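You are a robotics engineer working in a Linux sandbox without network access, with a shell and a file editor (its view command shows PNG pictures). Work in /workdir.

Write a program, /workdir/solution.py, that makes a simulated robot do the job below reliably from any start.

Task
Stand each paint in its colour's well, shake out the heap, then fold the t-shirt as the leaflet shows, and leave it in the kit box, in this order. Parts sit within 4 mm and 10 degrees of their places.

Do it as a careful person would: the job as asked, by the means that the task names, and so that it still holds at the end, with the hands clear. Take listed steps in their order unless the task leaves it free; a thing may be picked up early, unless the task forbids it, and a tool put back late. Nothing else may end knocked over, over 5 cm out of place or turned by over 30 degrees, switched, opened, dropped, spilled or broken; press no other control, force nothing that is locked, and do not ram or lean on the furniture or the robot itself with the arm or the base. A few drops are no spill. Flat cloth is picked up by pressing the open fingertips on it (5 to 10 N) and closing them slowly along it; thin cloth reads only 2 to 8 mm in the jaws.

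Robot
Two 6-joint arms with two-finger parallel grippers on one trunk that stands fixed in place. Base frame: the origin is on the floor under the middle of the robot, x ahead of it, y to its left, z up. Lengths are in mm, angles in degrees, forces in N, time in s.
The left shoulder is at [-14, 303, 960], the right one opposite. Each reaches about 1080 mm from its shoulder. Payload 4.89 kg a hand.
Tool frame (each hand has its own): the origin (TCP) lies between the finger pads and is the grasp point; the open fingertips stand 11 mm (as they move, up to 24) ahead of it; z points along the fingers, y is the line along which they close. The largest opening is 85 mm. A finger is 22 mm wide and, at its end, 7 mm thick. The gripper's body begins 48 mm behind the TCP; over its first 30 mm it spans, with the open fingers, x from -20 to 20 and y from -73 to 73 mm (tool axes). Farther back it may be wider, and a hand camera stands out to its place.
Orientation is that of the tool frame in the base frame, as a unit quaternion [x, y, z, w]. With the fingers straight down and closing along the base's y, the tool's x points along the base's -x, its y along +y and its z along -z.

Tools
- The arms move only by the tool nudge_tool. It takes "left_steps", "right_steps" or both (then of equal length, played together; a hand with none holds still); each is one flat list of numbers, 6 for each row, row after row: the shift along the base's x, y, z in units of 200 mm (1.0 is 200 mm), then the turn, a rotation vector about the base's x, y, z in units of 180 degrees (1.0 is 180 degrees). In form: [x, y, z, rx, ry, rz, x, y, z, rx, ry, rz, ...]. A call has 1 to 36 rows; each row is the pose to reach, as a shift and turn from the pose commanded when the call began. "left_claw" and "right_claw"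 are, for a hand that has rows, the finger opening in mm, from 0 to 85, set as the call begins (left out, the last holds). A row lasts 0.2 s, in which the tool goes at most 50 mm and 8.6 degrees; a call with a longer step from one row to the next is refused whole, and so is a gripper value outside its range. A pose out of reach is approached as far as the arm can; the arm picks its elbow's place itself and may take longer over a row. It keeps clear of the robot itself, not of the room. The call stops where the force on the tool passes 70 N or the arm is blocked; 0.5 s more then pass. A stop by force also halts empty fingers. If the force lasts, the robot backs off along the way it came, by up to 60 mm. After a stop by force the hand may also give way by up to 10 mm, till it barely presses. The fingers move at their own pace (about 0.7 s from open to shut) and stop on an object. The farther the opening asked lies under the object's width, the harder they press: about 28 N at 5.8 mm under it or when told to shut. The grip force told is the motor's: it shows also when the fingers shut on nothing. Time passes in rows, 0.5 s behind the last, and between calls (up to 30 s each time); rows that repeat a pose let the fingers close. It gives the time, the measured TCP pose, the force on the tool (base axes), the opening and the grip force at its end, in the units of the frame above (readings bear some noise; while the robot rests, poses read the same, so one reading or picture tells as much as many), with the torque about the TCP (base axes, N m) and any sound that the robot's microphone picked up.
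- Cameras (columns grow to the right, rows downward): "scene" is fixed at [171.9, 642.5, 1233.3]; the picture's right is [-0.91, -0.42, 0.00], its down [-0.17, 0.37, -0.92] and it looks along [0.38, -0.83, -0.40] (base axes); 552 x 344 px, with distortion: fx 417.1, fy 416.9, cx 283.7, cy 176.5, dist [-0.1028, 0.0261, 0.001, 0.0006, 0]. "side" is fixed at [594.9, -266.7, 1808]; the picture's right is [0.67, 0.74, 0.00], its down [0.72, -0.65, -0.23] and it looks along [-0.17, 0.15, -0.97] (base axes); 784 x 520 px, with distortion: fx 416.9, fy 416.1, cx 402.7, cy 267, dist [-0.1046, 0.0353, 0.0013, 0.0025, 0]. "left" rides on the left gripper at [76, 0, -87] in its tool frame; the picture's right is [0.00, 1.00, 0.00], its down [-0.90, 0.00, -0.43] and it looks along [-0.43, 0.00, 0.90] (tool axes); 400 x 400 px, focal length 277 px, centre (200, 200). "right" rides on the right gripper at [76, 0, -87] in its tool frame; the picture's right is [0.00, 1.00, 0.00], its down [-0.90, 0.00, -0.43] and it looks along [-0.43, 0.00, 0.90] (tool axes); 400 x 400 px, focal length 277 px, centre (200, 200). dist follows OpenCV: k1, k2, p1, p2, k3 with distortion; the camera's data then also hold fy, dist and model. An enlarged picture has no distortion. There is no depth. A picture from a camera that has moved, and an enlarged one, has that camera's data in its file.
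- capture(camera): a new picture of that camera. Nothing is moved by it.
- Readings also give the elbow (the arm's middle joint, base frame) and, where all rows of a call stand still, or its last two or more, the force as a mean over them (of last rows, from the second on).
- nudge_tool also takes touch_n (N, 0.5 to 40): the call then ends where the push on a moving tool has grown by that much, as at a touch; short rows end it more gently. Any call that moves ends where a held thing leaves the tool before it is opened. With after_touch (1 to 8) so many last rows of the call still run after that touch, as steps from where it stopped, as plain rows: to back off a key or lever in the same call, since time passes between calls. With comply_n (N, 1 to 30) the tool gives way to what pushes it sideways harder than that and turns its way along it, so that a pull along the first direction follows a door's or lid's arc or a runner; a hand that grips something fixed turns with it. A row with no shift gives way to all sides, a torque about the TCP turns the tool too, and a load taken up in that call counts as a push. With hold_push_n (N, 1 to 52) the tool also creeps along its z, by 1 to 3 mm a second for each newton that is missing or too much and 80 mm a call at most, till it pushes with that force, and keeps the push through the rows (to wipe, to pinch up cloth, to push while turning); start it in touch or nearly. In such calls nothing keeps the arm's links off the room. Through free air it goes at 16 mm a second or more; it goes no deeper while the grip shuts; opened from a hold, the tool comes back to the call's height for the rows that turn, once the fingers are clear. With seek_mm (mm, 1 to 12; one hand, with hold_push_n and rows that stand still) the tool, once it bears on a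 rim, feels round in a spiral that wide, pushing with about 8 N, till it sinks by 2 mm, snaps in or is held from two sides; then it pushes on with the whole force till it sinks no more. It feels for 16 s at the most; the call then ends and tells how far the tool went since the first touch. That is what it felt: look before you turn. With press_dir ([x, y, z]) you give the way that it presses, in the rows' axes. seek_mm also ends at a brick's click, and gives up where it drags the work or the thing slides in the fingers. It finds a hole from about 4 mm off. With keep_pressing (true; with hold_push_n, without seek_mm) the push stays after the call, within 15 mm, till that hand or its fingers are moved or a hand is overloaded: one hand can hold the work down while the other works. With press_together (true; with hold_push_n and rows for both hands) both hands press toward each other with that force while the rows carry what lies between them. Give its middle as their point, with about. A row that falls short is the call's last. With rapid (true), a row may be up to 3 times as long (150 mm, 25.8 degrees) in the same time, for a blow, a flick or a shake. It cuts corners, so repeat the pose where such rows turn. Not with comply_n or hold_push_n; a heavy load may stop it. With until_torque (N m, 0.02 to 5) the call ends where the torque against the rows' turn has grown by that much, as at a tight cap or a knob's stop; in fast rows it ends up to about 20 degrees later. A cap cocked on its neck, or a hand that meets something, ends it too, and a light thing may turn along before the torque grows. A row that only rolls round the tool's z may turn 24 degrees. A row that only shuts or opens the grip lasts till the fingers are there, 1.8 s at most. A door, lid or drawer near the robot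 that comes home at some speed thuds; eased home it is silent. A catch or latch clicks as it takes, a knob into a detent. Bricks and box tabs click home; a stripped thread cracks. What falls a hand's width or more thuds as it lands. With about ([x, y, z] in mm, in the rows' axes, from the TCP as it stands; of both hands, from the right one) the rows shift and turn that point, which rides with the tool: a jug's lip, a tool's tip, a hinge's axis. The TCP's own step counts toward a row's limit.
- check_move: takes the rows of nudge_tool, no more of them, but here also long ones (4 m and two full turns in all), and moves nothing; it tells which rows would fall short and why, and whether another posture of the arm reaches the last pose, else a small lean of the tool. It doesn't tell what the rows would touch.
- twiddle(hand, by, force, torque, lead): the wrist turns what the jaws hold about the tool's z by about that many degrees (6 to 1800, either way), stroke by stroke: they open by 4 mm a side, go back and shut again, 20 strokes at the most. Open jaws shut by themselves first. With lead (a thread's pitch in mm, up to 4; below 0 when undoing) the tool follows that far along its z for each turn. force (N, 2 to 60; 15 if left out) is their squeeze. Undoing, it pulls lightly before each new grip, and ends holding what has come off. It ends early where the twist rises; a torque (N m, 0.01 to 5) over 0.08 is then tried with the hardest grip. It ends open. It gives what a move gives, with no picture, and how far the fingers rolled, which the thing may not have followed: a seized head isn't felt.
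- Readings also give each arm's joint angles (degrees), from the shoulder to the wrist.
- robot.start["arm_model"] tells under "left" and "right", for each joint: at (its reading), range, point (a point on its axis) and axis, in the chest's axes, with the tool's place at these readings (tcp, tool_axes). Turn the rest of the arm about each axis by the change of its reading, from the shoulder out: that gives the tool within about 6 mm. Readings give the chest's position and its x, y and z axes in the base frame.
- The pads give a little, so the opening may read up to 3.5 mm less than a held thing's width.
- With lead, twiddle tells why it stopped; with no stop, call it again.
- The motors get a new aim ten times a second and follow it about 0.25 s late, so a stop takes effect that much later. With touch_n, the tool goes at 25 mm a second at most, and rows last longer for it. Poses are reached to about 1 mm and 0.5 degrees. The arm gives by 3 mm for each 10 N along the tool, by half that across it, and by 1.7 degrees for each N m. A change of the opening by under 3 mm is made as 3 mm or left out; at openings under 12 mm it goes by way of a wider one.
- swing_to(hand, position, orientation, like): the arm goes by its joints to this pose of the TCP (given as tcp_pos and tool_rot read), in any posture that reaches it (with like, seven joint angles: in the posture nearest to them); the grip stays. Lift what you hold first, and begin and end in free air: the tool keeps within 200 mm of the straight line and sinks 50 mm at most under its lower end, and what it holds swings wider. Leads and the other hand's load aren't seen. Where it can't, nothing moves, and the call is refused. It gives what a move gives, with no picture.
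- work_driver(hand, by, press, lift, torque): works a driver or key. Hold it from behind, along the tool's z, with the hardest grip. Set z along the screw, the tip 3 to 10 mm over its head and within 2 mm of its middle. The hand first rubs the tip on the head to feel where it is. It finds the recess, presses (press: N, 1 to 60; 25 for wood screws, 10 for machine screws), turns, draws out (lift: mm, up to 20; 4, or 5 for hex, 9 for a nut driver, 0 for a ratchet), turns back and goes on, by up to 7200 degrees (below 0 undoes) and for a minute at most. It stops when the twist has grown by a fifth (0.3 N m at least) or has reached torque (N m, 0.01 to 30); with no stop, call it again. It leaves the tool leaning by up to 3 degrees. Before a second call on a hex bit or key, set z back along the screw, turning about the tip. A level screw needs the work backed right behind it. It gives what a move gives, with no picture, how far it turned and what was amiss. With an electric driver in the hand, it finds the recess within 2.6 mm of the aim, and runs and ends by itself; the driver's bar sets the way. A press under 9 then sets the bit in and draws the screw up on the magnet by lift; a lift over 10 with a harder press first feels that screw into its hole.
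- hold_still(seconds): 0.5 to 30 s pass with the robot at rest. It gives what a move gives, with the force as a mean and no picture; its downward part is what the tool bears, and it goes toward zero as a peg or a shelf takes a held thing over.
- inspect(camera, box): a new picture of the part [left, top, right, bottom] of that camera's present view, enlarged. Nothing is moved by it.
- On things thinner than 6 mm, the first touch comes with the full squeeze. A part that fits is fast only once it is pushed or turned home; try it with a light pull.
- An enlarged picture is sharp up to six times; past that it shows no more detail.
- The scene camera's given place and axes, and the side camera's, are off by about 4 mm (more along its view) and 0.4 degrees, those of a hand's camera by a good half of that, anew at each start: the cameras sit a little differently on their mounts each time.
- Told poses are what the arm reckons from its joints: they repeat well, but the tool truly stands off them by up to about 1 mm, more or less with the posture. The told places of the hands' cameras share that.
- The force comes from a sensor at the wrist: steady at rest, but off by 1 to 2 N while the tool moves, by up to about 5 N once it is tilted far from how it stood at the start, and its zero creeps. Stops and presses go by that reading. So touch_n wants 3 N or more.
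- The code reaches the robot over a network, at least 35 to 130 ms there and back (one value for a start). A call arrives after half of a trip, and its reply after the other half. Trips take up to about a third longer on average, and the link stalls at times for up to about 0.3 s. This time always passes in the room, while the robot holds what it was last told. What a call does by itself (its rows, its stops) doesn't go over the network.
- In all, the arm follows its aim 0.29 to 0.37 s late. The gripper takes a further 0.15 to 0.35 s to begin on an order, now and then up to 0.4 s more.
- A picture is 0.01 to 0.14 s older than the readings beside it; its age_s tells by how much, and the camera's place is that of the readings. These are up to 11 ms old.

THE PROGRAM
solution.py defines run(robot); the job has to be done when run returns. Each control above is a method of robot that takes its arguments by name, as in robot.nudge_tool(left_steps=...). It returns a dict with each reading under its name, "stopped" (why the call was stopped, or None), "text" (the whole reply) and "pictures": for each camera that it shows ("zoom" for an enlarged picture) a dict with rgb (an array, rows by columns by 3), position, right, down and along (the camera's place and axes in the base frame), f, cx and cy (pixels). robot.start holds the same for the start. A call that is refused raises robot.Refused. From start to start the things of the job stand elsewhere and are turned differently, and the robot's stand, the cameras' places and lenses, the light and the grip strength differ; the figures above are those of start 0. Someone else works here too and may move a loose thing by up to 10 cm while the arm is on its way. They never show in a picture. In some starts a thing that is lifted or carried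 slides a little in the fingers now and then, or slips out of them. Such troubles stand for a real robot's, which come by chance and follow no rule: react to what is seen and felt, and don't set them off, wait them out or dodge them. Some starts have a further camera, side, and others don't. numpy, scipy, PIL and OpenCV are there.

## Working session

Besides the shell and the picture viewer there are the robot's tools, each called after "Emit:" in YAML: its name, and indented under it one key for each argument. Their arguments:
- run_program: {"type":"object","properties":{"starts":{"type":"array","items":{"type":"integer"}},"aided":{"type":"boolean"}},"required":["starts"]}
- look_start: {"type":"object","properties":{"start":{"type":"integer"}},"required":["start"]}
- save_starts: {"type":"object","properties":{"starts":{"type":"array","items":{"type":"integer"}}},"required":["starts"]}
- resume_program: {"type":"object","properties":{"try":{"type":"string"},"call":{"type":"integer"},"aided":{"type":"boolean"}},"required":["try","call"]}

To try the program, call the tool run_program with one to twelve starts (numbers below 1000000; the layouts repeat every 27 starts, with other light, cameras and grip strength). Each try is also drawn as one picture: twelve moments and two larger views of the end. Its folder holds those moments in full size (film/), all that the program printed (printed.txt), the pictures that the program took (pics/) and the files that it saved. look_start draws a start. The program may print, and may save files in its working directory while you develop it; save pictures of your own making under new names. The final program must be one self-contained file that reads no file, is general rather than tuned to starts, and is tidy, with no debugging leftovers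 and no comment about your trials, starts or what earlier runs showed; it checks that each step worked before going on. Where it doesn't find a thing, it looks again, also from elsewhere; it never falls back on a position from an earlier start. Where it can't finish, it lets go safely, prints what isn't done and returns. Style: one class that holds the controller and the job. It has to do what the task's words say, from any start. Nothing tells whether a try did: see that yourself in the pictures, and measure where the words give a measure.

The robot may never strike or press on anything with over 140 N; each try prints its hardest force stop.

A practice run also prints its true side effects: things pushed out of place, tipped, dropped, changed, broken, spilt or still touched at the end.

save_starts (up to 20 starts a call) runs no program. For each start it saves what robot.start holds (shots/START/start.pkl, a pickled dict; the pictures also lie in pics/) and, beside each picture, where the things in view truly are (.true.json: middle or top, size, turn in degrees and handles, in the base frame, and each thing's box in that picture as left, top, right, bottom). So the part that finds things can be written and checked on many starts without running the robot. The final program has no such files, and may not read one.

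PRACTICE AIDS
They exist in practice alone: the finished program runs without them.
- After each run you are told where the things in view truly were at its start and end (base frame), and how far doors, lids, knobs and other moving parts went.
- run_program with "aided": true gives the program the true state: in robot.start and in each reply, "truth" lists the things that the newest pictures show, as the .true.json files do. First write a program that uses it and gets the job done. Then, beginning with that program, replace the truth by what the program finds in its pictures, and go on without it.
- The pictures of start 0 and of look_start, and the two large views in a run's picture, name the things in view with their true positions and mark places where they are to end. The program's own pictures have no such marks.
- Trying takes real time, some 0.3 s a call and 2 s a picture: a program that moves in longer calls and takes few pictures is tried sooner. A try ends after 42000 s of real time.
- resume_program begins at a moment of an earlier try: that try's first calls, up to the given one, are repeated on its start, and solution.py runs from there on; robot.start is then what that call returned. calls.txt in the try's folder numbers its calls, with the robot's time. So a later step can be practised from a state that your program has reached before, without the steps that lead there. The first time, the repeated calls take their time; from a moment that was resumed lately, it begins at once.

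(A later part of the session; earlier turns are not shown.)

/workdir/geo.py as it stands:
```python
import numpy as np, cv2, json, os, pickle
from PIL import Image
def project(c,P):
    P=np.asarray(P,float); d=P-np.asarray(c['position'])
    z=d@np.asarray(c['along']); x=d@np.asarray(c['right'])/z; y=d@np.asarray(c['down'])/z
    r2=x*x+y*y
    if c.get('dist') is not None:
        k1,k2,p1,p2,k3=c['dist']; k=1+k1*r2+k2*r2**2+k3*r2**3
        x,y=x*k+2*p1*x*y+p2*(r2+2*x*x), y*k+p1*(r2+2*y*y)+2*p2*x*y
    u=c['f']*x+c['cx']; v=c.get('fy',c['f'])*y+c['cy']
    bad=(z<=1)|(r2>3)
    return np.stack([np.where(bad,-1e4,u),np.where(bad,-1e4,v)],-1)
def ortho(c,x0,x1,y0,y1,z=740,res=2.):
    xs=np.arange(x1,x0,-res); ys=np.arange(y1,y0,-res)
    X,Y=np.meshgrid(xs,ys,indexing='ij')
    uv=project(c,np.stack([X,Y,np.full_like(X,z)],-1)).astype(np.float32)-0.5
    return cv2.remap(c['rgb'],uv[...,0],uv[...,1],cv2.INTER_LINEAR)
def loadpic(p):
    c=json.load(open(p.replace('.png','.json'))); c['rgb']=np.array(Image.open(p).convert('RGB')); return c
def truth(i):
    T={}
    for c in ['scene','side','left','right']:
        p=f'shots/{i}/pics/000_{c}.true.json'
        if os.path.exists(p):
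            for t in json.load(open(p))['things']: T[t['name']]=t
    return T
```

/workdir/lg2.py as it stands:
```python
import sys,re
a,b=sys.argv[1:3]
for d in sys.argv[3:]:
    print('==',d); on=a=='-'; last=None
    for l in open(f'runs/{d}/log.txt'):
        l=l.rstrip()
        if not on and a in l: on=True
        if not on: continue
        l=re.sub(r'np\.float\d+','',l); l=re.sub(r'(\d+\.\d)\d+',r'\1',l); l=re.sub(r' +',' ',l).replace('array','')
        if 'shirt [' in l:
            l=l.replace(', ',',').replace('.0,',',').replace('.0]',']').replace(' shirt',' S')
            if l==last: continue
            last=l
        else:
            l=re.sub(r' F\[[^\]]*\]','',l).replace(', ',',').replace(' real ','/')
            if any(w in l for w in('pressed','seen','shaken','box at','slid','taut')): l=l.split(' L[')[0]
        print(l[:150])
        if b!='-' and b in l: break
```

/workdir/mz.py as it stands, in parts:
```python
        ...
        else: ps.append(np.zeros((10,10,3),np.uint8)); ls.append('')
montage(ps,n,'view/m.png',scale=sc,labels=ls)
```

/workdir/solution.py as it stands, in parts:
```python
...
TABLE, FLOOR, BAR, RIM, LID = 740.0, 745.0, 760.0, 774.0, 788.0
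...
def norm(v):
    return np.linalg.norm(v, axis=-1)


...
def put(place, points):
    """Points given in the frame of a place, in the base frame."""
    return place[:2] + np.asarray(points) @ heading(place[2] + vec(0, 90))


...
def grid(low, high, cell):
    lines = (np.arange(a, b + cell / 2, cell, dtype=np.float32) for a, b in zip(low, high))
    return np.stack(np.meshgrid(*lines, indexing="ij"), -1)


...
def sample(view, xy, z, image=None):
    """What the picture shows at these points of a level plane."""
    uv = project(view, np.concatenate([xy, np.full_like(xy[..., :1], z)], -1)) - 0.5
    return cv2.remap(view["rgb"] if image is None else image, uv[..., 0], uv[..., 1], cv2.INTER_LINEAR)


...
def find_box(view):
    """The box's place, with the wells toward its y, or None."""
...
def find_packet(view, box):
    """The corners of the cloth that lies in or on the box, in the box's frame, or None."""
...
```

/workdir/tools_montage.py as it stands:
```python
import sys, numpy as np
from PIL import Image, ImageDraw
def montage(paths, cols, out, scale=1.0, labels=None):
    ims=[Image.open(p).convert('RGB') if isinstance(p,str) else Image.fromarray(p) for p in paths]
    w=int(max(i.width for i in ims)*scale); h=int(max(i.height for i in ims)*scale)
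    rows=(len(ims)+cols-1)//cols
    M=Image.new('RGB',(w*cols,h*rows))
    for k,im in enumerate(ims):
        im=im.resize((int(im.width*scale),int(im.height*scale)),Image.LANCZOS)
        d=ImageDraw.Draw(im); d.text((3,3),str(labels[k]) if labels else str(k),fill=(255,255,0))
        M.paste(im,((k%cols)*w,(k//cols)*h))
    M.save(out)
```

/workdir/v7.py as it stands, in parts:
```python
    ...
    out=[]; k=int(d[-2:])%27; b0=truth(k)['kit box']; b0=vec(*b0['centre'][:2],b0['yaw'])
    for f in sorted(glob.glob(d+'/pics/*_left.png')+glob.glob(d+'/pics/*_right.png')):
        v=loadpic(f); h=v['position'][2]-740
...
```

```bash
cd /workdir && cat > mend.py <<'E'
import glob,sys,re
from solution import *
from geo import loadpic
from tools_montage import montage
b=sys.argv[1]; ims=[];L=[]
for d in sorted(glob.glob(f'runs/{b}_*'),key=lambda d:int(d.split('start')[1])):
    fs=[f for f in sorted(glob.glob(d+'/pics/*_left.png'))][-1]; v=loadpic(fs); box=find_box(v)
    if box is None: continue
    g=grid((-200,-170),(200,170),1)[::-1,:,::-1]; im=sample(v,put(box,g),FLOOR+12); p=find_packet(v,box)
    if p is None: continue
    im=np.ascontiguousarray(im); cv2.polylines(im,[np.int32(np.c_[p[:,0]+170,200-p[:,1]])],True,(255,0,0),1)
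    ims.append(im); L.append(d.split('start')[1]+' %.0f x %.0f'%tuple(sorted([norm(p[0]-p[1]),norm(p[1]-p[2])])))
montage(ims,5,'view/m.png',1,L)
E
python mend.py 009; for s in 54 73; do python lg2.py - - 009_start$s | grep -v "above\|^ stopped" | cut -c1-140 | head -30; tail -4 runs/009_start$s/log.txt | cut -c1-200; done; for s in 61 64 66; do grep -n -B3 -A2 "passed its limit" runs/009_start$s/log.txt | cut -c1-210; done
```

```text
== 009_start54
variant 0 {'shake': (-60,0,25),'start': -55,'start2': -100,'speed': 38,'yaw': 0,'inset': (20,13),'over': 0,'arch': 0.3,'arch2': 0.3,'open': 
[2.6s/7] survey [ 423.9 -194.5 64.2] spot [210. -30. 0.] hub [420. 0.] park [420. 420. -90.] L[433,420,1363,0,-8,0] o85.1 R[433,-60,1363,0,-
[10.1s/20] box [ 419.2 -196.6 64.2] loose {'red': [62.0,-14.0],'orange': [-68.0,-86.0],'green': [-1.0,-12.0],'blue': [64.0,-88.0],'purple': 
[17.8s/35] bias [1.3 0.3] L[341,-309,891,-139,0,0] o44.4 R[560,-380,1120,4,0,0] o85.1
[27.4s/58] gripped purple [ 397.9 -256. ] [399.0,-255.0,767.0] L[398,-256,798,-116,0,0] o29.9 R[580,-481,1120,-7,0,0] o85.1
[34.0s/76] down [ 3.1e+02 -7.9e+01 7.9e+02 -1.1e+02 1.0e-01 3.0e-01] L[320,-79,799,-116,0,0] o29.9 R[580,-481,1120,-7,0,0] o85.1
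[38.7s/88] box [ 419.1 -196.5 64.2] loose {'red': [62.0,-14.0],'orange': [-69.0,-85.0],'green': [-2.0,-11.0],'blue': [64.0,-88.0],'black': [
[49.8s/113] gripped green [ 429.3 -200. ] [430.0,-199.0,767.0] L[429,-200,799,-116,0,0] o29.9 R[250,-860,1120,-66,0,0] o85.1
[55.1s/128] down [ 2.8e+02 -1.5e+02 7.9e+02 -1.1e+02 -0.0e+00 3.0e-01] L[284,-152,799,-116,0,0] o29.9 R[250,-860,1120,-66,0,0] o85.1
[59.3s/139] box [ 419. -196.2 64.3] loose {'red': [62.0,-14.0],'orange': [-69.0,-84.0],'blue': [63.0,-86.0],'black': [0.0,-91.0]} L[417,-258
 SHORT left [23. 5. 21. 0. 1. 1.]
[62.8s/146] MISS an arm did not get where it was sent L[238,-291,884,-116,1,1] o44.4 R[560,-379,1120,5,0,0] o85.1
[65.6s/153] box [ 418.9 -196.3 64.2] loose {'red': [62.0,-14.0],'orange': [-69.0,-84.0],'blue': [64.0,-88.0],'black': [-0.0,-92.0]} L[417,-2
 SHORT left [24. 4. 22. -0. 1. 1.]
[69.0s/158] MISS an arm did not get where it was sent L[238,-292,885,-116,1,1] o44.4 R[560,-380,1120,5,0,0] o85.1
[71.8s/166] box [ 419.1 -196.8 64.2] loose {'red': [62.0,-14.0],'orange': [-68.0,-86.0],'blue': [64.0,-87.0],'black': [-0.0,-91.0]} L[418,-2
 SHORT left [23. 4. 21. -0. 1. 1.]
[75.2s/172] MISS an arm did not get where it was sent L[238,-292,884,-116,1,1] o43.9 R[560,-380,1120,5,0,0] o85.1
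[78.0s/178] box [ 419. -196.1 64.2] loose {'red': [62.0,-14.0],'orange': [-69.0,-84.0],'blue': [64.0,-88.0],'black': [0.0,-92.0]} L[418,-258
 SHORT left [24. 4. 22. 0. 1. 1.]
[81.3s/183] MISS an arm did not get where it was sent L[239,-291,885,-116,1,1] o44.4 R[560,-379,1120,5,0,0] o85.1
[84.3s/190] box [ 418.6 -196.4 64.1] loose {'red': [62.0,-13.0],'orange': [-68.0,-85.0],'blue': [64.0,-87.0],'black': [-0.0,-91.0]} L[418,-2
 SHORT left [24. 4. 22. -0. 1. 1.]
[87.7s/195] MISS an arm did not get where it was sent L[238,-291,884,-116,1,1] o44.9 R[560,-380,1120,5,0,0] o85.1
[90.6s/201] box [ 419. -195.8 64.1] loose {'red': [62.0,-14.0],'orange': [-69.0,-85.0],'blue': [64.0,-88.0],'black': [0.0,-92.0]} L[417,-257
 SHORT left [23. 4. 22. 0. 1. 1.]
[94.0s/208] MISS an arm did not get where it was sent L[238,-291,885,-116,1,1] o44.9 R[560,-380,1120,4,0,0] o85.1
[96.8s/214] box [ 419. -196.3 64.1] loose {'red': [62.0,-14.0],'orange': [-68.0,-86.0],'blue': [64.0,-88.0],'black': [0.0,-92.0]} L[417,-257
 SHORT left [24. 4. 22. 0. 1. 1.]
  File "solution.py", line 734, in stand_paints
    raise Miss(reason)
<run_path>.Miss: an arm did not get where it was sent

== 009_start73
variant 19 {'shake': (-60,0,25),'start': -55,'start2': -100,'speed': 38,'yaw': 0,'inset': (20,13),'over': 5,'arch': 0.3,'arch2': 0.3,'open':
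[2.2s/6] survey [468.8 43.6 -99.3] spot [280. -50. 0.] hub [460. 20.] park [460. 400. -90.] L[432,420,1364,0,-8,0] o85.3 R[432,-60,1364,0,-8
[7.7s/18] box [466. 44.5 -99.4] loose {'red': [62.0,-13.0],'orange': [-68.0,-85.0],'green': [-2.0,-10.0],'blue': [64.0,-87.0],'purple': [-66
[15.3s/33] bias [ 0.2 -1.9] L[442,40,891,-112,0,0] o44.4 R[580,-480,1119,-6,0,0] o85.3
[24.5s/54] gripped purple [472.3 108. ] [472.0,108.0,767.0] L[472,108,800,-100,0,0] o29.5 R[580,-480,1119,-6,0,0] o85.3
[27.6s/62] MISS the purple paint slipped out of the fingers L[598,-40,851,-99,0,0] o23.2 R[580,-480,1119,-6,0,0] o85.3
[31.6s/72] box [465.9 44.7 -99.5] loose {'red': [62.0,-13.0],'orange': [-68.0,-85.0],'green': [-2.0,-10.0],'blue': [64.0,-86.0],'purple': [6
[40.3s/90] gripped purple [612.1 -38.8] [607.0,-40.0,774.0] L[611,-39,800,-99,0,0] o37.2 R[580,-480,1119,-6,0,0] o85.3
[40.3s/90] MISS the purple paint is not between the fingers L[611,-39,800,-99,0,0] o37.2 R[580,-480,1119,-6,0,0] o85.3
[44.7s/101] box [468.4 43.8 -99.3] loose {'red': [62.0,-13.0],'orange': [-68.0,-85.0],'green': [-2.0,-10.0],'blue': [64.0,-87.0],'purple': [
[53.4s/120] gripped purple [613.8 -37.5] [608.0,-39.0,774.0] L[613,-38,801,-99,-1,0] o35.1 R[580,-480,1119,-6,0,0] o85.3
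[53.4s/120] MISS the purple paint is not between the fingers L[613,-38,801,-99,-1,0] o35.1 R[580,-480,1119,-6,0,0] o85.3
[57.9s/132] box [470.5 42.9 -99.1] loose {'red': [62.0,-13.0],'orange': [-69.0,-84.0],'green': [-2.0,-10.0],'blue': [64.0,-87.0],'purple': [
[67.4s/149] gripped purple [614.9 -37.5] [610.0,-40.0,774.0] L[615,-37,800,-99,0,0] o35.1 R[580,-480,1119,-6,0,0] o85.3
[67.4s/149] MISS the purple paint is not between the fingers L[615,-37,800,-99,0,0] o35.1 R[580,-480,1119,-6,0,0] o85.3
[71.5s/158] box [472.7 42.1 -99. ] loose {'red': [62.0,-14.0],'orange': [-68.0,-85.0],'green': [-2.0,-10.0],'blue': [64.0,-87.0],'purple': [
[80.6s/175] gripped purple [617.4 -37.9] [613.0,-40.0,774.0] L[617,-38,800,-99,0,0] o35.1 R[580,-480,1119,-6,0,0] o85.3
[80.6s/175] MISS the purple paint is not between the fingers L[617,-38,800,-99,0,0] o35.1 R[580,-480,1119,-6,0,0] o85.3
[84.7s/183] box [475. 41.5 -98.9] loose {'red': [62.0,-13.0],'orange': [-68.0,-85.0],'green': [-2.0,-10.0],'blue': [64.0,-87.0],'purple': [5
[93.9s/200] gripped purple [619. -38.5] [615.0,-40.0,774.0] L[618,-38,800,-99,0,0] o35.1 R[580,-480,1119,-6,0,0] o85.3
[93.9s/200] MISS the purple paint is not between the fingers L[618,-38,800,-99,0,0] o35.1 R[580,-480,1119,-6,0,0] o85.3
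[98.1s/210] box [476.8 40.7 -98.8] loose {'red': [62.0,-13.0],'orange': [-68.0,-85.0],'green': [-2.0,-10.0],'blue': [64.0,-87.0],'purple': [
[107.0s/228] gripped purple [621. -38.6] [617.0,-41.0,774.0] L[621,-38,800,-99,0,0] o34.9 R[580,-480,1119,-6,0,0] o85.3
[107.0s/228] MISS the purple paint is not between the fingers L[621,-38,800,-99,0,0] o34.9 R[580,-480,1119,-6,0,0] o85.3
[111.1s/240] box [479. 39.7 -98.6] loose {'red': [62.0,-13.0],'orange': [-68.0,-85.0],'green': [-2.0,-10.0],'blue': [64.0,-87.0],'purple': [
[120.8s/260] gripped purple [623.3 -39. ] [620.0,-41.0,774.0] L[623,-39,800,-99,0,0] o34.9 R[580,-480,1119,-6,0,0] o85.3
[120.8s/260] MISS the purple paint is not between the fingers L[623,-39,800,-99,0,0] o34.9 R[580,-480,1119,-6,0,0] o85.3
[125.0s/269] box [481.4 38.9 -98.3] loose {'red': [61.0,-12.0],'orange': [-68.0,-85.0],'green': [-2.0,-10.0],'blue': [63.0,-85.0],'purple': 
[134.0s/287] gripped purple [625.6 -39.2] [621.0,-41.0,774.0] L[625,-39,800,-98,0,0] o34.9 R[580,-479,1120,-6,0,0] o85.3
  File "solution.py", line 734, in stand_paints
    raise Miss(reason)
<run_path>.Miss: the purple paint is not between the fingers

50-  hem None [np.float32(12.0), np.float32(12.2)] print 0 area 53460
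51-[201.8s real 983] pressed [4.3 0.2] L[565, 68, 766, 35, 0, 0] o34.3 F[-0.3, 0.6, 4.0] R[225, -215, 766, 59, -10, -17] o34.3 F[-0.2, -1.1, 0.1]
52-[202.6s real 1013] pressed [7.6 5.1] L[565, 68, 766, 35, 0, 0] o34.3 F[-1.7, 1.0, 7.3] R[225, -215, 765, 59, -10, -17] o34.3 F[-0.4, -2.0, 5.0]
53:  stopped: stopped in row 1 (right hand): the force on the tool passed its limit at 70 N (the readings are from after the
54-[203.8s real 1062] pinched L[566, 68, 767, 35, 0, 0] o3.1 F[-0.4, -0.1, 2.3] R[226, -214, 766, 59, -10, -17] o3.1 F[-0.2, -1.4, 0.5]
55-  stopped: stopped in row 17 (left hand): the force on the tool changed by as much as was asked; the commanded pose now l
49-  hem None [] print 0 area 41488
50-[197.1s real 943] pressed [6.1 0.1] L[563, 55, 766, 50, 0, 0] o34.4 F[-1.6, 0.1, 6.1] R[243, -238, 766, 65, -8, -18] o34.4 F[1.5, -0.9, 1.1]
51-[198.0s real 977] pressed [5.8 7.4] L[563, 55, 766, 50, 0, 0] o34.4 F[-1.4, 0.2, 5.8] R[243, -238, 766, 65, -8, -18] o34.4 F[0.7, -1.4, 8.4]
52:  stopped: stopped in row 1 (right hand): the force on the tool passed its limit at 82 N (the readings are from after the
53-[199.3s real 1028] pinched L[564, 55, 767, 50, 0, 0] o4.1 F[-0.3, -0.3, 2.5] R[243, -237, 767, 65, -8, -18] o3.3 F[1.7, -0.5, 2.4]
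54-  stopped: stopped in row 19 (right hand): the force on the tool changed by as much as was asked; the commanded pose now 
124-[382.2s real 4238] pressed [4.3 7.6] L[613, -162, 766, 2, 0, 0] o29.9 F[-0.7, 1.2, 7.4] R[344, -213, 765, 2, 0, 0] o30.4 F[0.7, 0.0, 4.5]
125-[384.7s real 4280] pressed [3.9 5. ] L[613, -162, 766, 2, 0, 0] o29.9 F[1.0, 0.6, 4.8] R[344, -213, 765, 2, 0, 0] o29.9 F[1.0, 0.2, 4.1]
126-[385.6s real 4296] pressed [ 4.  10.3] L[613, -162, 766, 2, 0, 0] o29.9 F[-1.9, 0.3, 10.1] R[345, -213, 766, 2, 0, 0] o28.7 F[2.4, 0.9, 4.2]
127:  stopped: stopped in row 1 (right hand): the force on the tool passed its limit at 114 N (the readings are from after th
128-[387.9s real 4341] pinched L[612, -161, 767, 2, 0, 0] o2.3 F[1.4, 0.4, 0.5] R[346, -212, 768, 2, 0, 0] o4.3 F[2.1, 0.4, 3.8]
129-    shirt [[622, -16, 761], [629, -71, 770], [311, -69, 757], [317, 4, 766]] [210.0, -40.0, 742.0] 0.48 780.0
```

View /workdir/view/m.png

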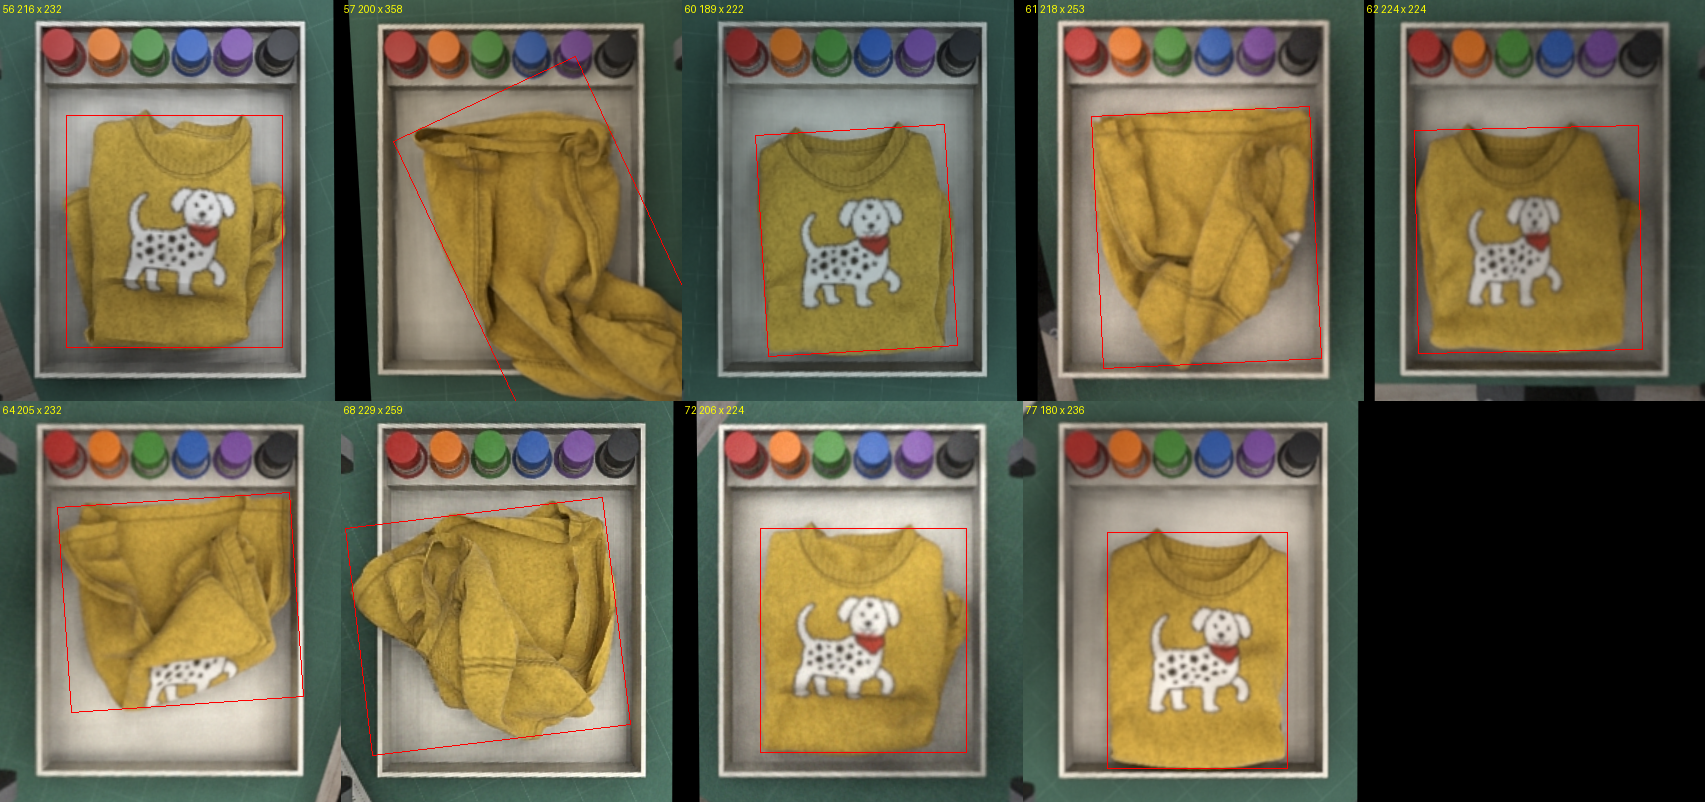

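```bash
cd /workdir && ls && wc -l src/*.py && cat src/a_geometry.py
```

```text
build.py
core0.py
core1.py
core2.py
dry.sh
exp.py
f1.txt
f2.txt
fake.py
fake2.py
fake3.py
geo.py
lay.py
layouts.pkl
lg.py
lg2.py
log.txt
mend.py
mz.py
pics
runs
shots
solution.py
src
start0
t1.py
t2.py
t3.py
t4.py
tools_montage.py
v1.py
v2.py
v3.py
v4.py
v5.py
v6.py
v7.py
v8.py
view
  260 src/a_geometry.py
  241 src/b_vision.py
  135 src/c_control.py
  169 src/d_box.py
  249 src/e_cloth.py
   46 src/x_cloth.py
   24 src/x_paints.py
 1124 total
"""Stands the paints in their wells, then shakes out the t-shirt, folds it and lays it in the kit box.

A pose is (x, y, z, yaw, lean x, lean y): the fingers point straight down, close across the yaw's
heading, and are then leant by so many degrees toward x and y. A place is (x, y, yaw) on the table.
"""
import itertools
import time  #dev

import cv2
import numpy as np
from scipy.optimize import least_squares, minimize
from scipy.spatial.transform import Rotation

TABLE, FLOOR, BAR, RIM, LID = 740.0, 745.0, 760.0, 774.0, 788.0
SIDE = {"left": 1, "right": -1}
OTHER = {"left": "right", "right": "left"}
UP = np.array([0.0, 0.0, 1.0])
RISE = np.array([0.0, 0.0, 1.0, 0.0, 0.0, 0.0])
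CAMERA = np.array([76.0, 0.0, -87.0])
FAST, APART = 85, 65

BOX = np.array([128.0, 169.0])
WELLS = np.array([(41 * k - 102.5, 140.5) for k in range(6)])
HUES = {"red": 0, "orange": 23, "green": 116, "blue": 222, "purple": 264, "shirt": 44, "table": 164}
COLOURS = [*HUES, "black", "pale"]
PAINTS = ["red", "orange", "green", "blue", "purple", "black"]

# The flat shirt, along it from the collar line and across it from its middle; then its size when folded.
LENGTH, BODY = 430, 160
HALF = np.array([(18, 0), (0, 52), (30, 145), (75, 255), (165, 205), (145, BODY), (LENGTH, BODY)], float)
SHIRT = np.concatenate([HALF, HALF[:0:-1] * (1, -1)])
FOLDED = np.array([220.0, 180.0])


class Miss(Exception):
    """A step did not work out."""


def vec(*values):
    return np.array(values, float)


def norm(v):
    return np.linalg.norm(v, axis=-1)


def unit(v):
    v = np.asarray(v, float)
    return v / np.maximum(norm(v), 1e-9)[..., None]


def heading(angle):
    return np.stack([np.cos(np.radians(angle)), np.sin(np.radians(angle))], -1)


def bearing(v):
    return np.degrees(np.arctan2(v[..., 1], v[..., 0]))


def wrap(angle, period=360):
    return (angle + period / 2) % period - period / 2


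def excess(value, limit):
    return np.maximum(value - limit, 0)


def put(place, points):
    """Points given in the frame of a place, in the base frame."""
    return place[:2] + np.asarray(points) @ heading(place[2] + vec(0, 90))


def local(place, points):
    return (np.asarray(points) - place[:2]) @ heading(place[2] + vec(0, 90)).T


def grid(low, high, cell):
    lines = (np.arange(a, b + cell / 2, cell, dtype=np.float32) for a, b in zip(low, high))
    return np.stack(np.meshgrid(*lines, indexing="ij"), -1)


def rectangle(half):
    return half * np.array([(-1, -1), (1, -1), (1, 1), (-1, 1)])


def along(polygon, step):
    sides = zip(polygon, np.roll(polygon, -1, 0))
    return np.concatenate([np.linspace(a, b, int(norm(b - a) / step) + 1, endpoint=False) for a, b in sides])


def pose(xy, z, yaw=0, lean=0):
    return vec(xy[0], xy[1], z, yaw, *(lean * heading(yaw)))


def axes(q):
    zero = np.zeros_like(q[..., 3])
    lean = Rotation.from_rotvec(np.stack([q[..., 5], -q[..., 4], zero], -1), degrees=True)
    yaw = Rotation.from_rotvec(np.stack([zero, zero, q[..., 3]], -1), degrees=True)
    return (lean * yaw).as_matrix() * vec(-1, 1, -1)


def tip_of(q):
    return q[..., :3] + 24 * axes(q)[..., 2]


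def drawn_in(width):
    """How far the fingertips draw back when they open this wide."""
    return 13 * (width / 85) ** 2.6


def over(xy, z, yaw=0, lean=-12):
    """The pose that has the hand's camera at this point."""
    q = pose(xy, z, yaw, lean)
    q[:3] -= axes(q) @ CAMERA
    return q


def foot(hand):
    return vec(60, 420 * SIDE[hand], 960)


def outward(hand, xy):
    return bearing(np.asarray(xy)[..., :2] - foot(hand)[:2])


def natural(hand, xy, yaw, period=360):
    """The same yaw, as near as can be to the middle of the wrist's range."""
    middle = outward(hand, xy) + SIDE[hand] * 15
    return middle + wrap(yaw - middle, period)


def arm(hand, poses):
    """Stretch, wrist roll and a chain of balls (x, y, z, radius) of the arm for each pose."""
    q = np.atleast_2d(poses)
    frame, tcp, base = axes(q), q[:, :3], np.tile(foot(hand), (len(q), 1))
    x, z = frame[..., 0], frame[..., 2]
    w3 = tcp - 242 * z
    radius = norm((w3 - base)[:, :2])
    pan = bearing(w3 - base) + SIDE[hand] * np.degrees(np.arcsin(np.minimum(134 / radius, 1)))
    ahead = np.c_[heading(pan), np.zeros(len(q))]
    link = unit(np.cross(z, np.cross(UP, ahead)))
    n = SIDE[hand] * np.cross(UP, ahead)
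    w2 = w3 - 100 * link
    w1 = w2 + 134 * n
    stretch = np.where(radius > 170, norm(w1 - base), 0.0)
    roll = np.degrees(np.arctan2((np.cross(z, link) * x).sum(1), -(link * x).sum(1)))
    roll = q[:, 3] - pan + wrap(roll - q[:, 3] + pan)
    bend = np.arccos(np.clip((stretch**2 + 425**2 - 392**2) / (850 * stretch + 1e-9), -1, 1))
    lift = (np.arctan2(((w1 - base) * ahead).sum(1), (w1 - base)[:, 2]) - bend)[:, None]
    elbow = base + 425 * (np.sin(lift) * ahead + np.cos(lift) * UP)
    links = [(base - 160 * UP, base + 10 * UP, 65), (base, base - 150 * n, 60),
             (base - 138 * n, elbow - 138 * n, 50), (elbow - 150 * n, elbow, 58),
             (elbow, w1, 42), (w1 + 20 * n, w2, 42), (w2 - 20 * link, w3, 42),
             (w3 - 20 * z, tcp - 75 * z, 42), (tcp + frame @ CAMERA, tcp + frame @ vec(40, 0, -110), 25),
             (tcp + frame @ vec(0, 45, -55), tcp + frame @ vec(0, -45, -55), 22)]
    balls = [np.c_[a + (b - a) * f, np.full(len(q), r)] for a, b, r in links for f in np.linspace(0, 1, 6)]
    return stretch, roll, np.stack(balls, 1)


def gap(a, b):
    """Least distance between the chains of balls a and b, pose by pose."""
    a, b = np.float32(a), np.float32(b)
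    p, q = a[..., :3], b[..., :3]
    square = (p * p).sum(2)[:, :, None] + (q * q).sum(2)[:, None] - 2 * p @ q.transpose(0, 2, 1)
    return (np.sqrt(np.maximum(square, 0)) - a[:, :, None, 3] - b[:, None, :, 3]).min((1, 2))


def strain(hand, poses, other=None):
    """How far each pose is from being easy for the arm and clear of the other arm."""
    stretch, roll, balls = arm(hand, poses)
    cost = 5 * excess(stretch, 800) + 3 * excess(215, stretch) + 3 * excess(abs(roll), 155)
    cost += 3 * excess(30, gap(balls[:, :18], balls[:, 36:]))
    cost += 3 * excess(TABLE + 30, (balls[:, 24:, 2] - balls[:, 24:, 3]).min(1))
    if other is not None:
        cost += 2 * excess(APART, gap(balls, arm(OTHER[hand], other)[2]))
    return cost


def leeway(hand, q, work):
    """The least distance between the arm in this pose and the other arm in any of the work's poses."""
    return gap(arm(hand, q)[2], arm(OTHER[hand], work)[2]).min()


def aside(hand, work):
    """A resting pose that leaves the other arm room for these poses."""
    spots = [vec(x, y * SIDE[hand]) for x, y in ((580, 480), (560, 380), (540, 620), (420, 760), (250, 860))]
    rests = [pose(xy, 1120, outward(hand, xy)) for xy in spots]
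    return max(rests, key=lambda rest: min(leeway(hand, rest, work), 2 * APART))


def vantage(hand, xy, height):
    """The pose from which the hand's camera looks at this point from as nearly above as is easy."""
    slants = np.arange(0, 46, 5)
    q = np.array([over(xy - height * np.tan(np.radians(slant)) * heading(yaw), TABLE + height, yaw, 0.8 * slant - 12)
                  for slant in slants for yaw in (0, outward(hand, xy))])
    return q[(strain(hand, q) + np.repeat(slants, 2) + abs(q[:, 3]) / 20).argmin()]


def in_air(hand, tip, yaw, twist, near):
    """Poses, with their costs, that have the fingertips at this point (x, y, height over the table)."""
    middle = outward(hand, tip)
    leans = [(0, 0), near[4:]] + [size * heading(middle + way) for size in (8, 16, 26, 36, 48, 60)
                                  for way in (0, 35, -35, 75, -75, 130, -130, 180)]
    q = np.array([(*tip + TABLE * UP, yaw + turn, *lean) for turn in {-twist, 0, twist} for lean in leans])
    q[:, :3] -= 24 * axes(q)[..., 2]
    lean = norm(q[:, 4:])
    return q, 0.4 * lean + lean**2 / 200 + 0.5 * abs(q[:, 3] - yaw) + 0.3 * norm((q - near)[:, 3:])


def on_table(xy, yaw, width, twist):
    """Poses, with their costs, that set both open fingertips on the table, one on each side of xy."""
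    leans = (0, 4, -4, 8, -8, *range(-38, -8, 6), *range(14, 39, 6))
    turn, lean = (a.ravel() for a in np.meshgrid(np.arange(-twist, twist + 1, 15), leans))
    ahead = heading(yaw + turn)
    q = np.c_[xy + ahead * np.clip(lean, -10, 10)[:, None], TABLE + 11 * abs(np.sin(np.radians(lean))),
              yaw + turn, lean[:, None] * ahead]
    q[:, :3] -= (24 - drawn_in(width)) * axes(q)[..., 2]
    return q, abs(lean) + lean**2 / 50 + 0.6 * abs(turn)


def easiest(options):
    """Of each hand's poses and costs, the poses that go best together."""
    ranked = {}
    for hand, (q, cost) in options.items():
        cost = cost + strain(hand, q)
        order = cost.argsort()[:28]
        ranked[hand] = q[order], cost[order]
    picks = (0, 0)
    if len(options) == 2:
        (a, cost_a), (b, cost_b) = ((arm(hand, q)[2], cost) for hand, (q, cost) in ranked.items())
        if gap(a[:1], b[:1])[0] < APART:
            costs = cost_a[:, None] + cost_b + [2 * excess(APART, gap(balls[None], b)) for balls in a]
            picks = np.unravel_index(costs.argmin(), costs.shape)
    return {hand: ranked[hand][0][pick] for hand, pick in zip(options, picks)}


def route(starts, tracks, twist=0):
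    """The hands' paths from their starts along tracks: rows of the fingertips' x, y, height and turn."""
    paths = {hand: [starts[hand]] for hand in tracks}
    for rows in zip(*tracks.values()):
        options = {hand: in_air(hand, vec(*row[:3]), starts[hand][3] + row[3], twist, paths[hand][-1])
                   for hand, row in zip(tracks, rows)}
        for hand, q in easiest(options).items():
            paths[hand].append(q)
    return paths


def effort(paths):
    """The greatest strain on the way, when the hands go through these poses in step."""
    dense = {hand: np.concatenate(np.linspace(path[:-1], path[1:], 8)) for hand, path in paths.items()}
    return max(strain(hand, dense[hand], dense.get(OTHER[hand])).max() for hand in dense)


def arch(start, end, drop, height=0.35):
    """The track on which an edge is folded over."""
    rise = height * norm(end - start)
    return [(*start + f * (end - start), drop * f + rise * np.sin(np.pi * f), 0) for f in (0.12, 0.3, 0.5, 0.7, 0.88, 1)]


MAP = grid((100, -600), (1100, 1100), 2)
```

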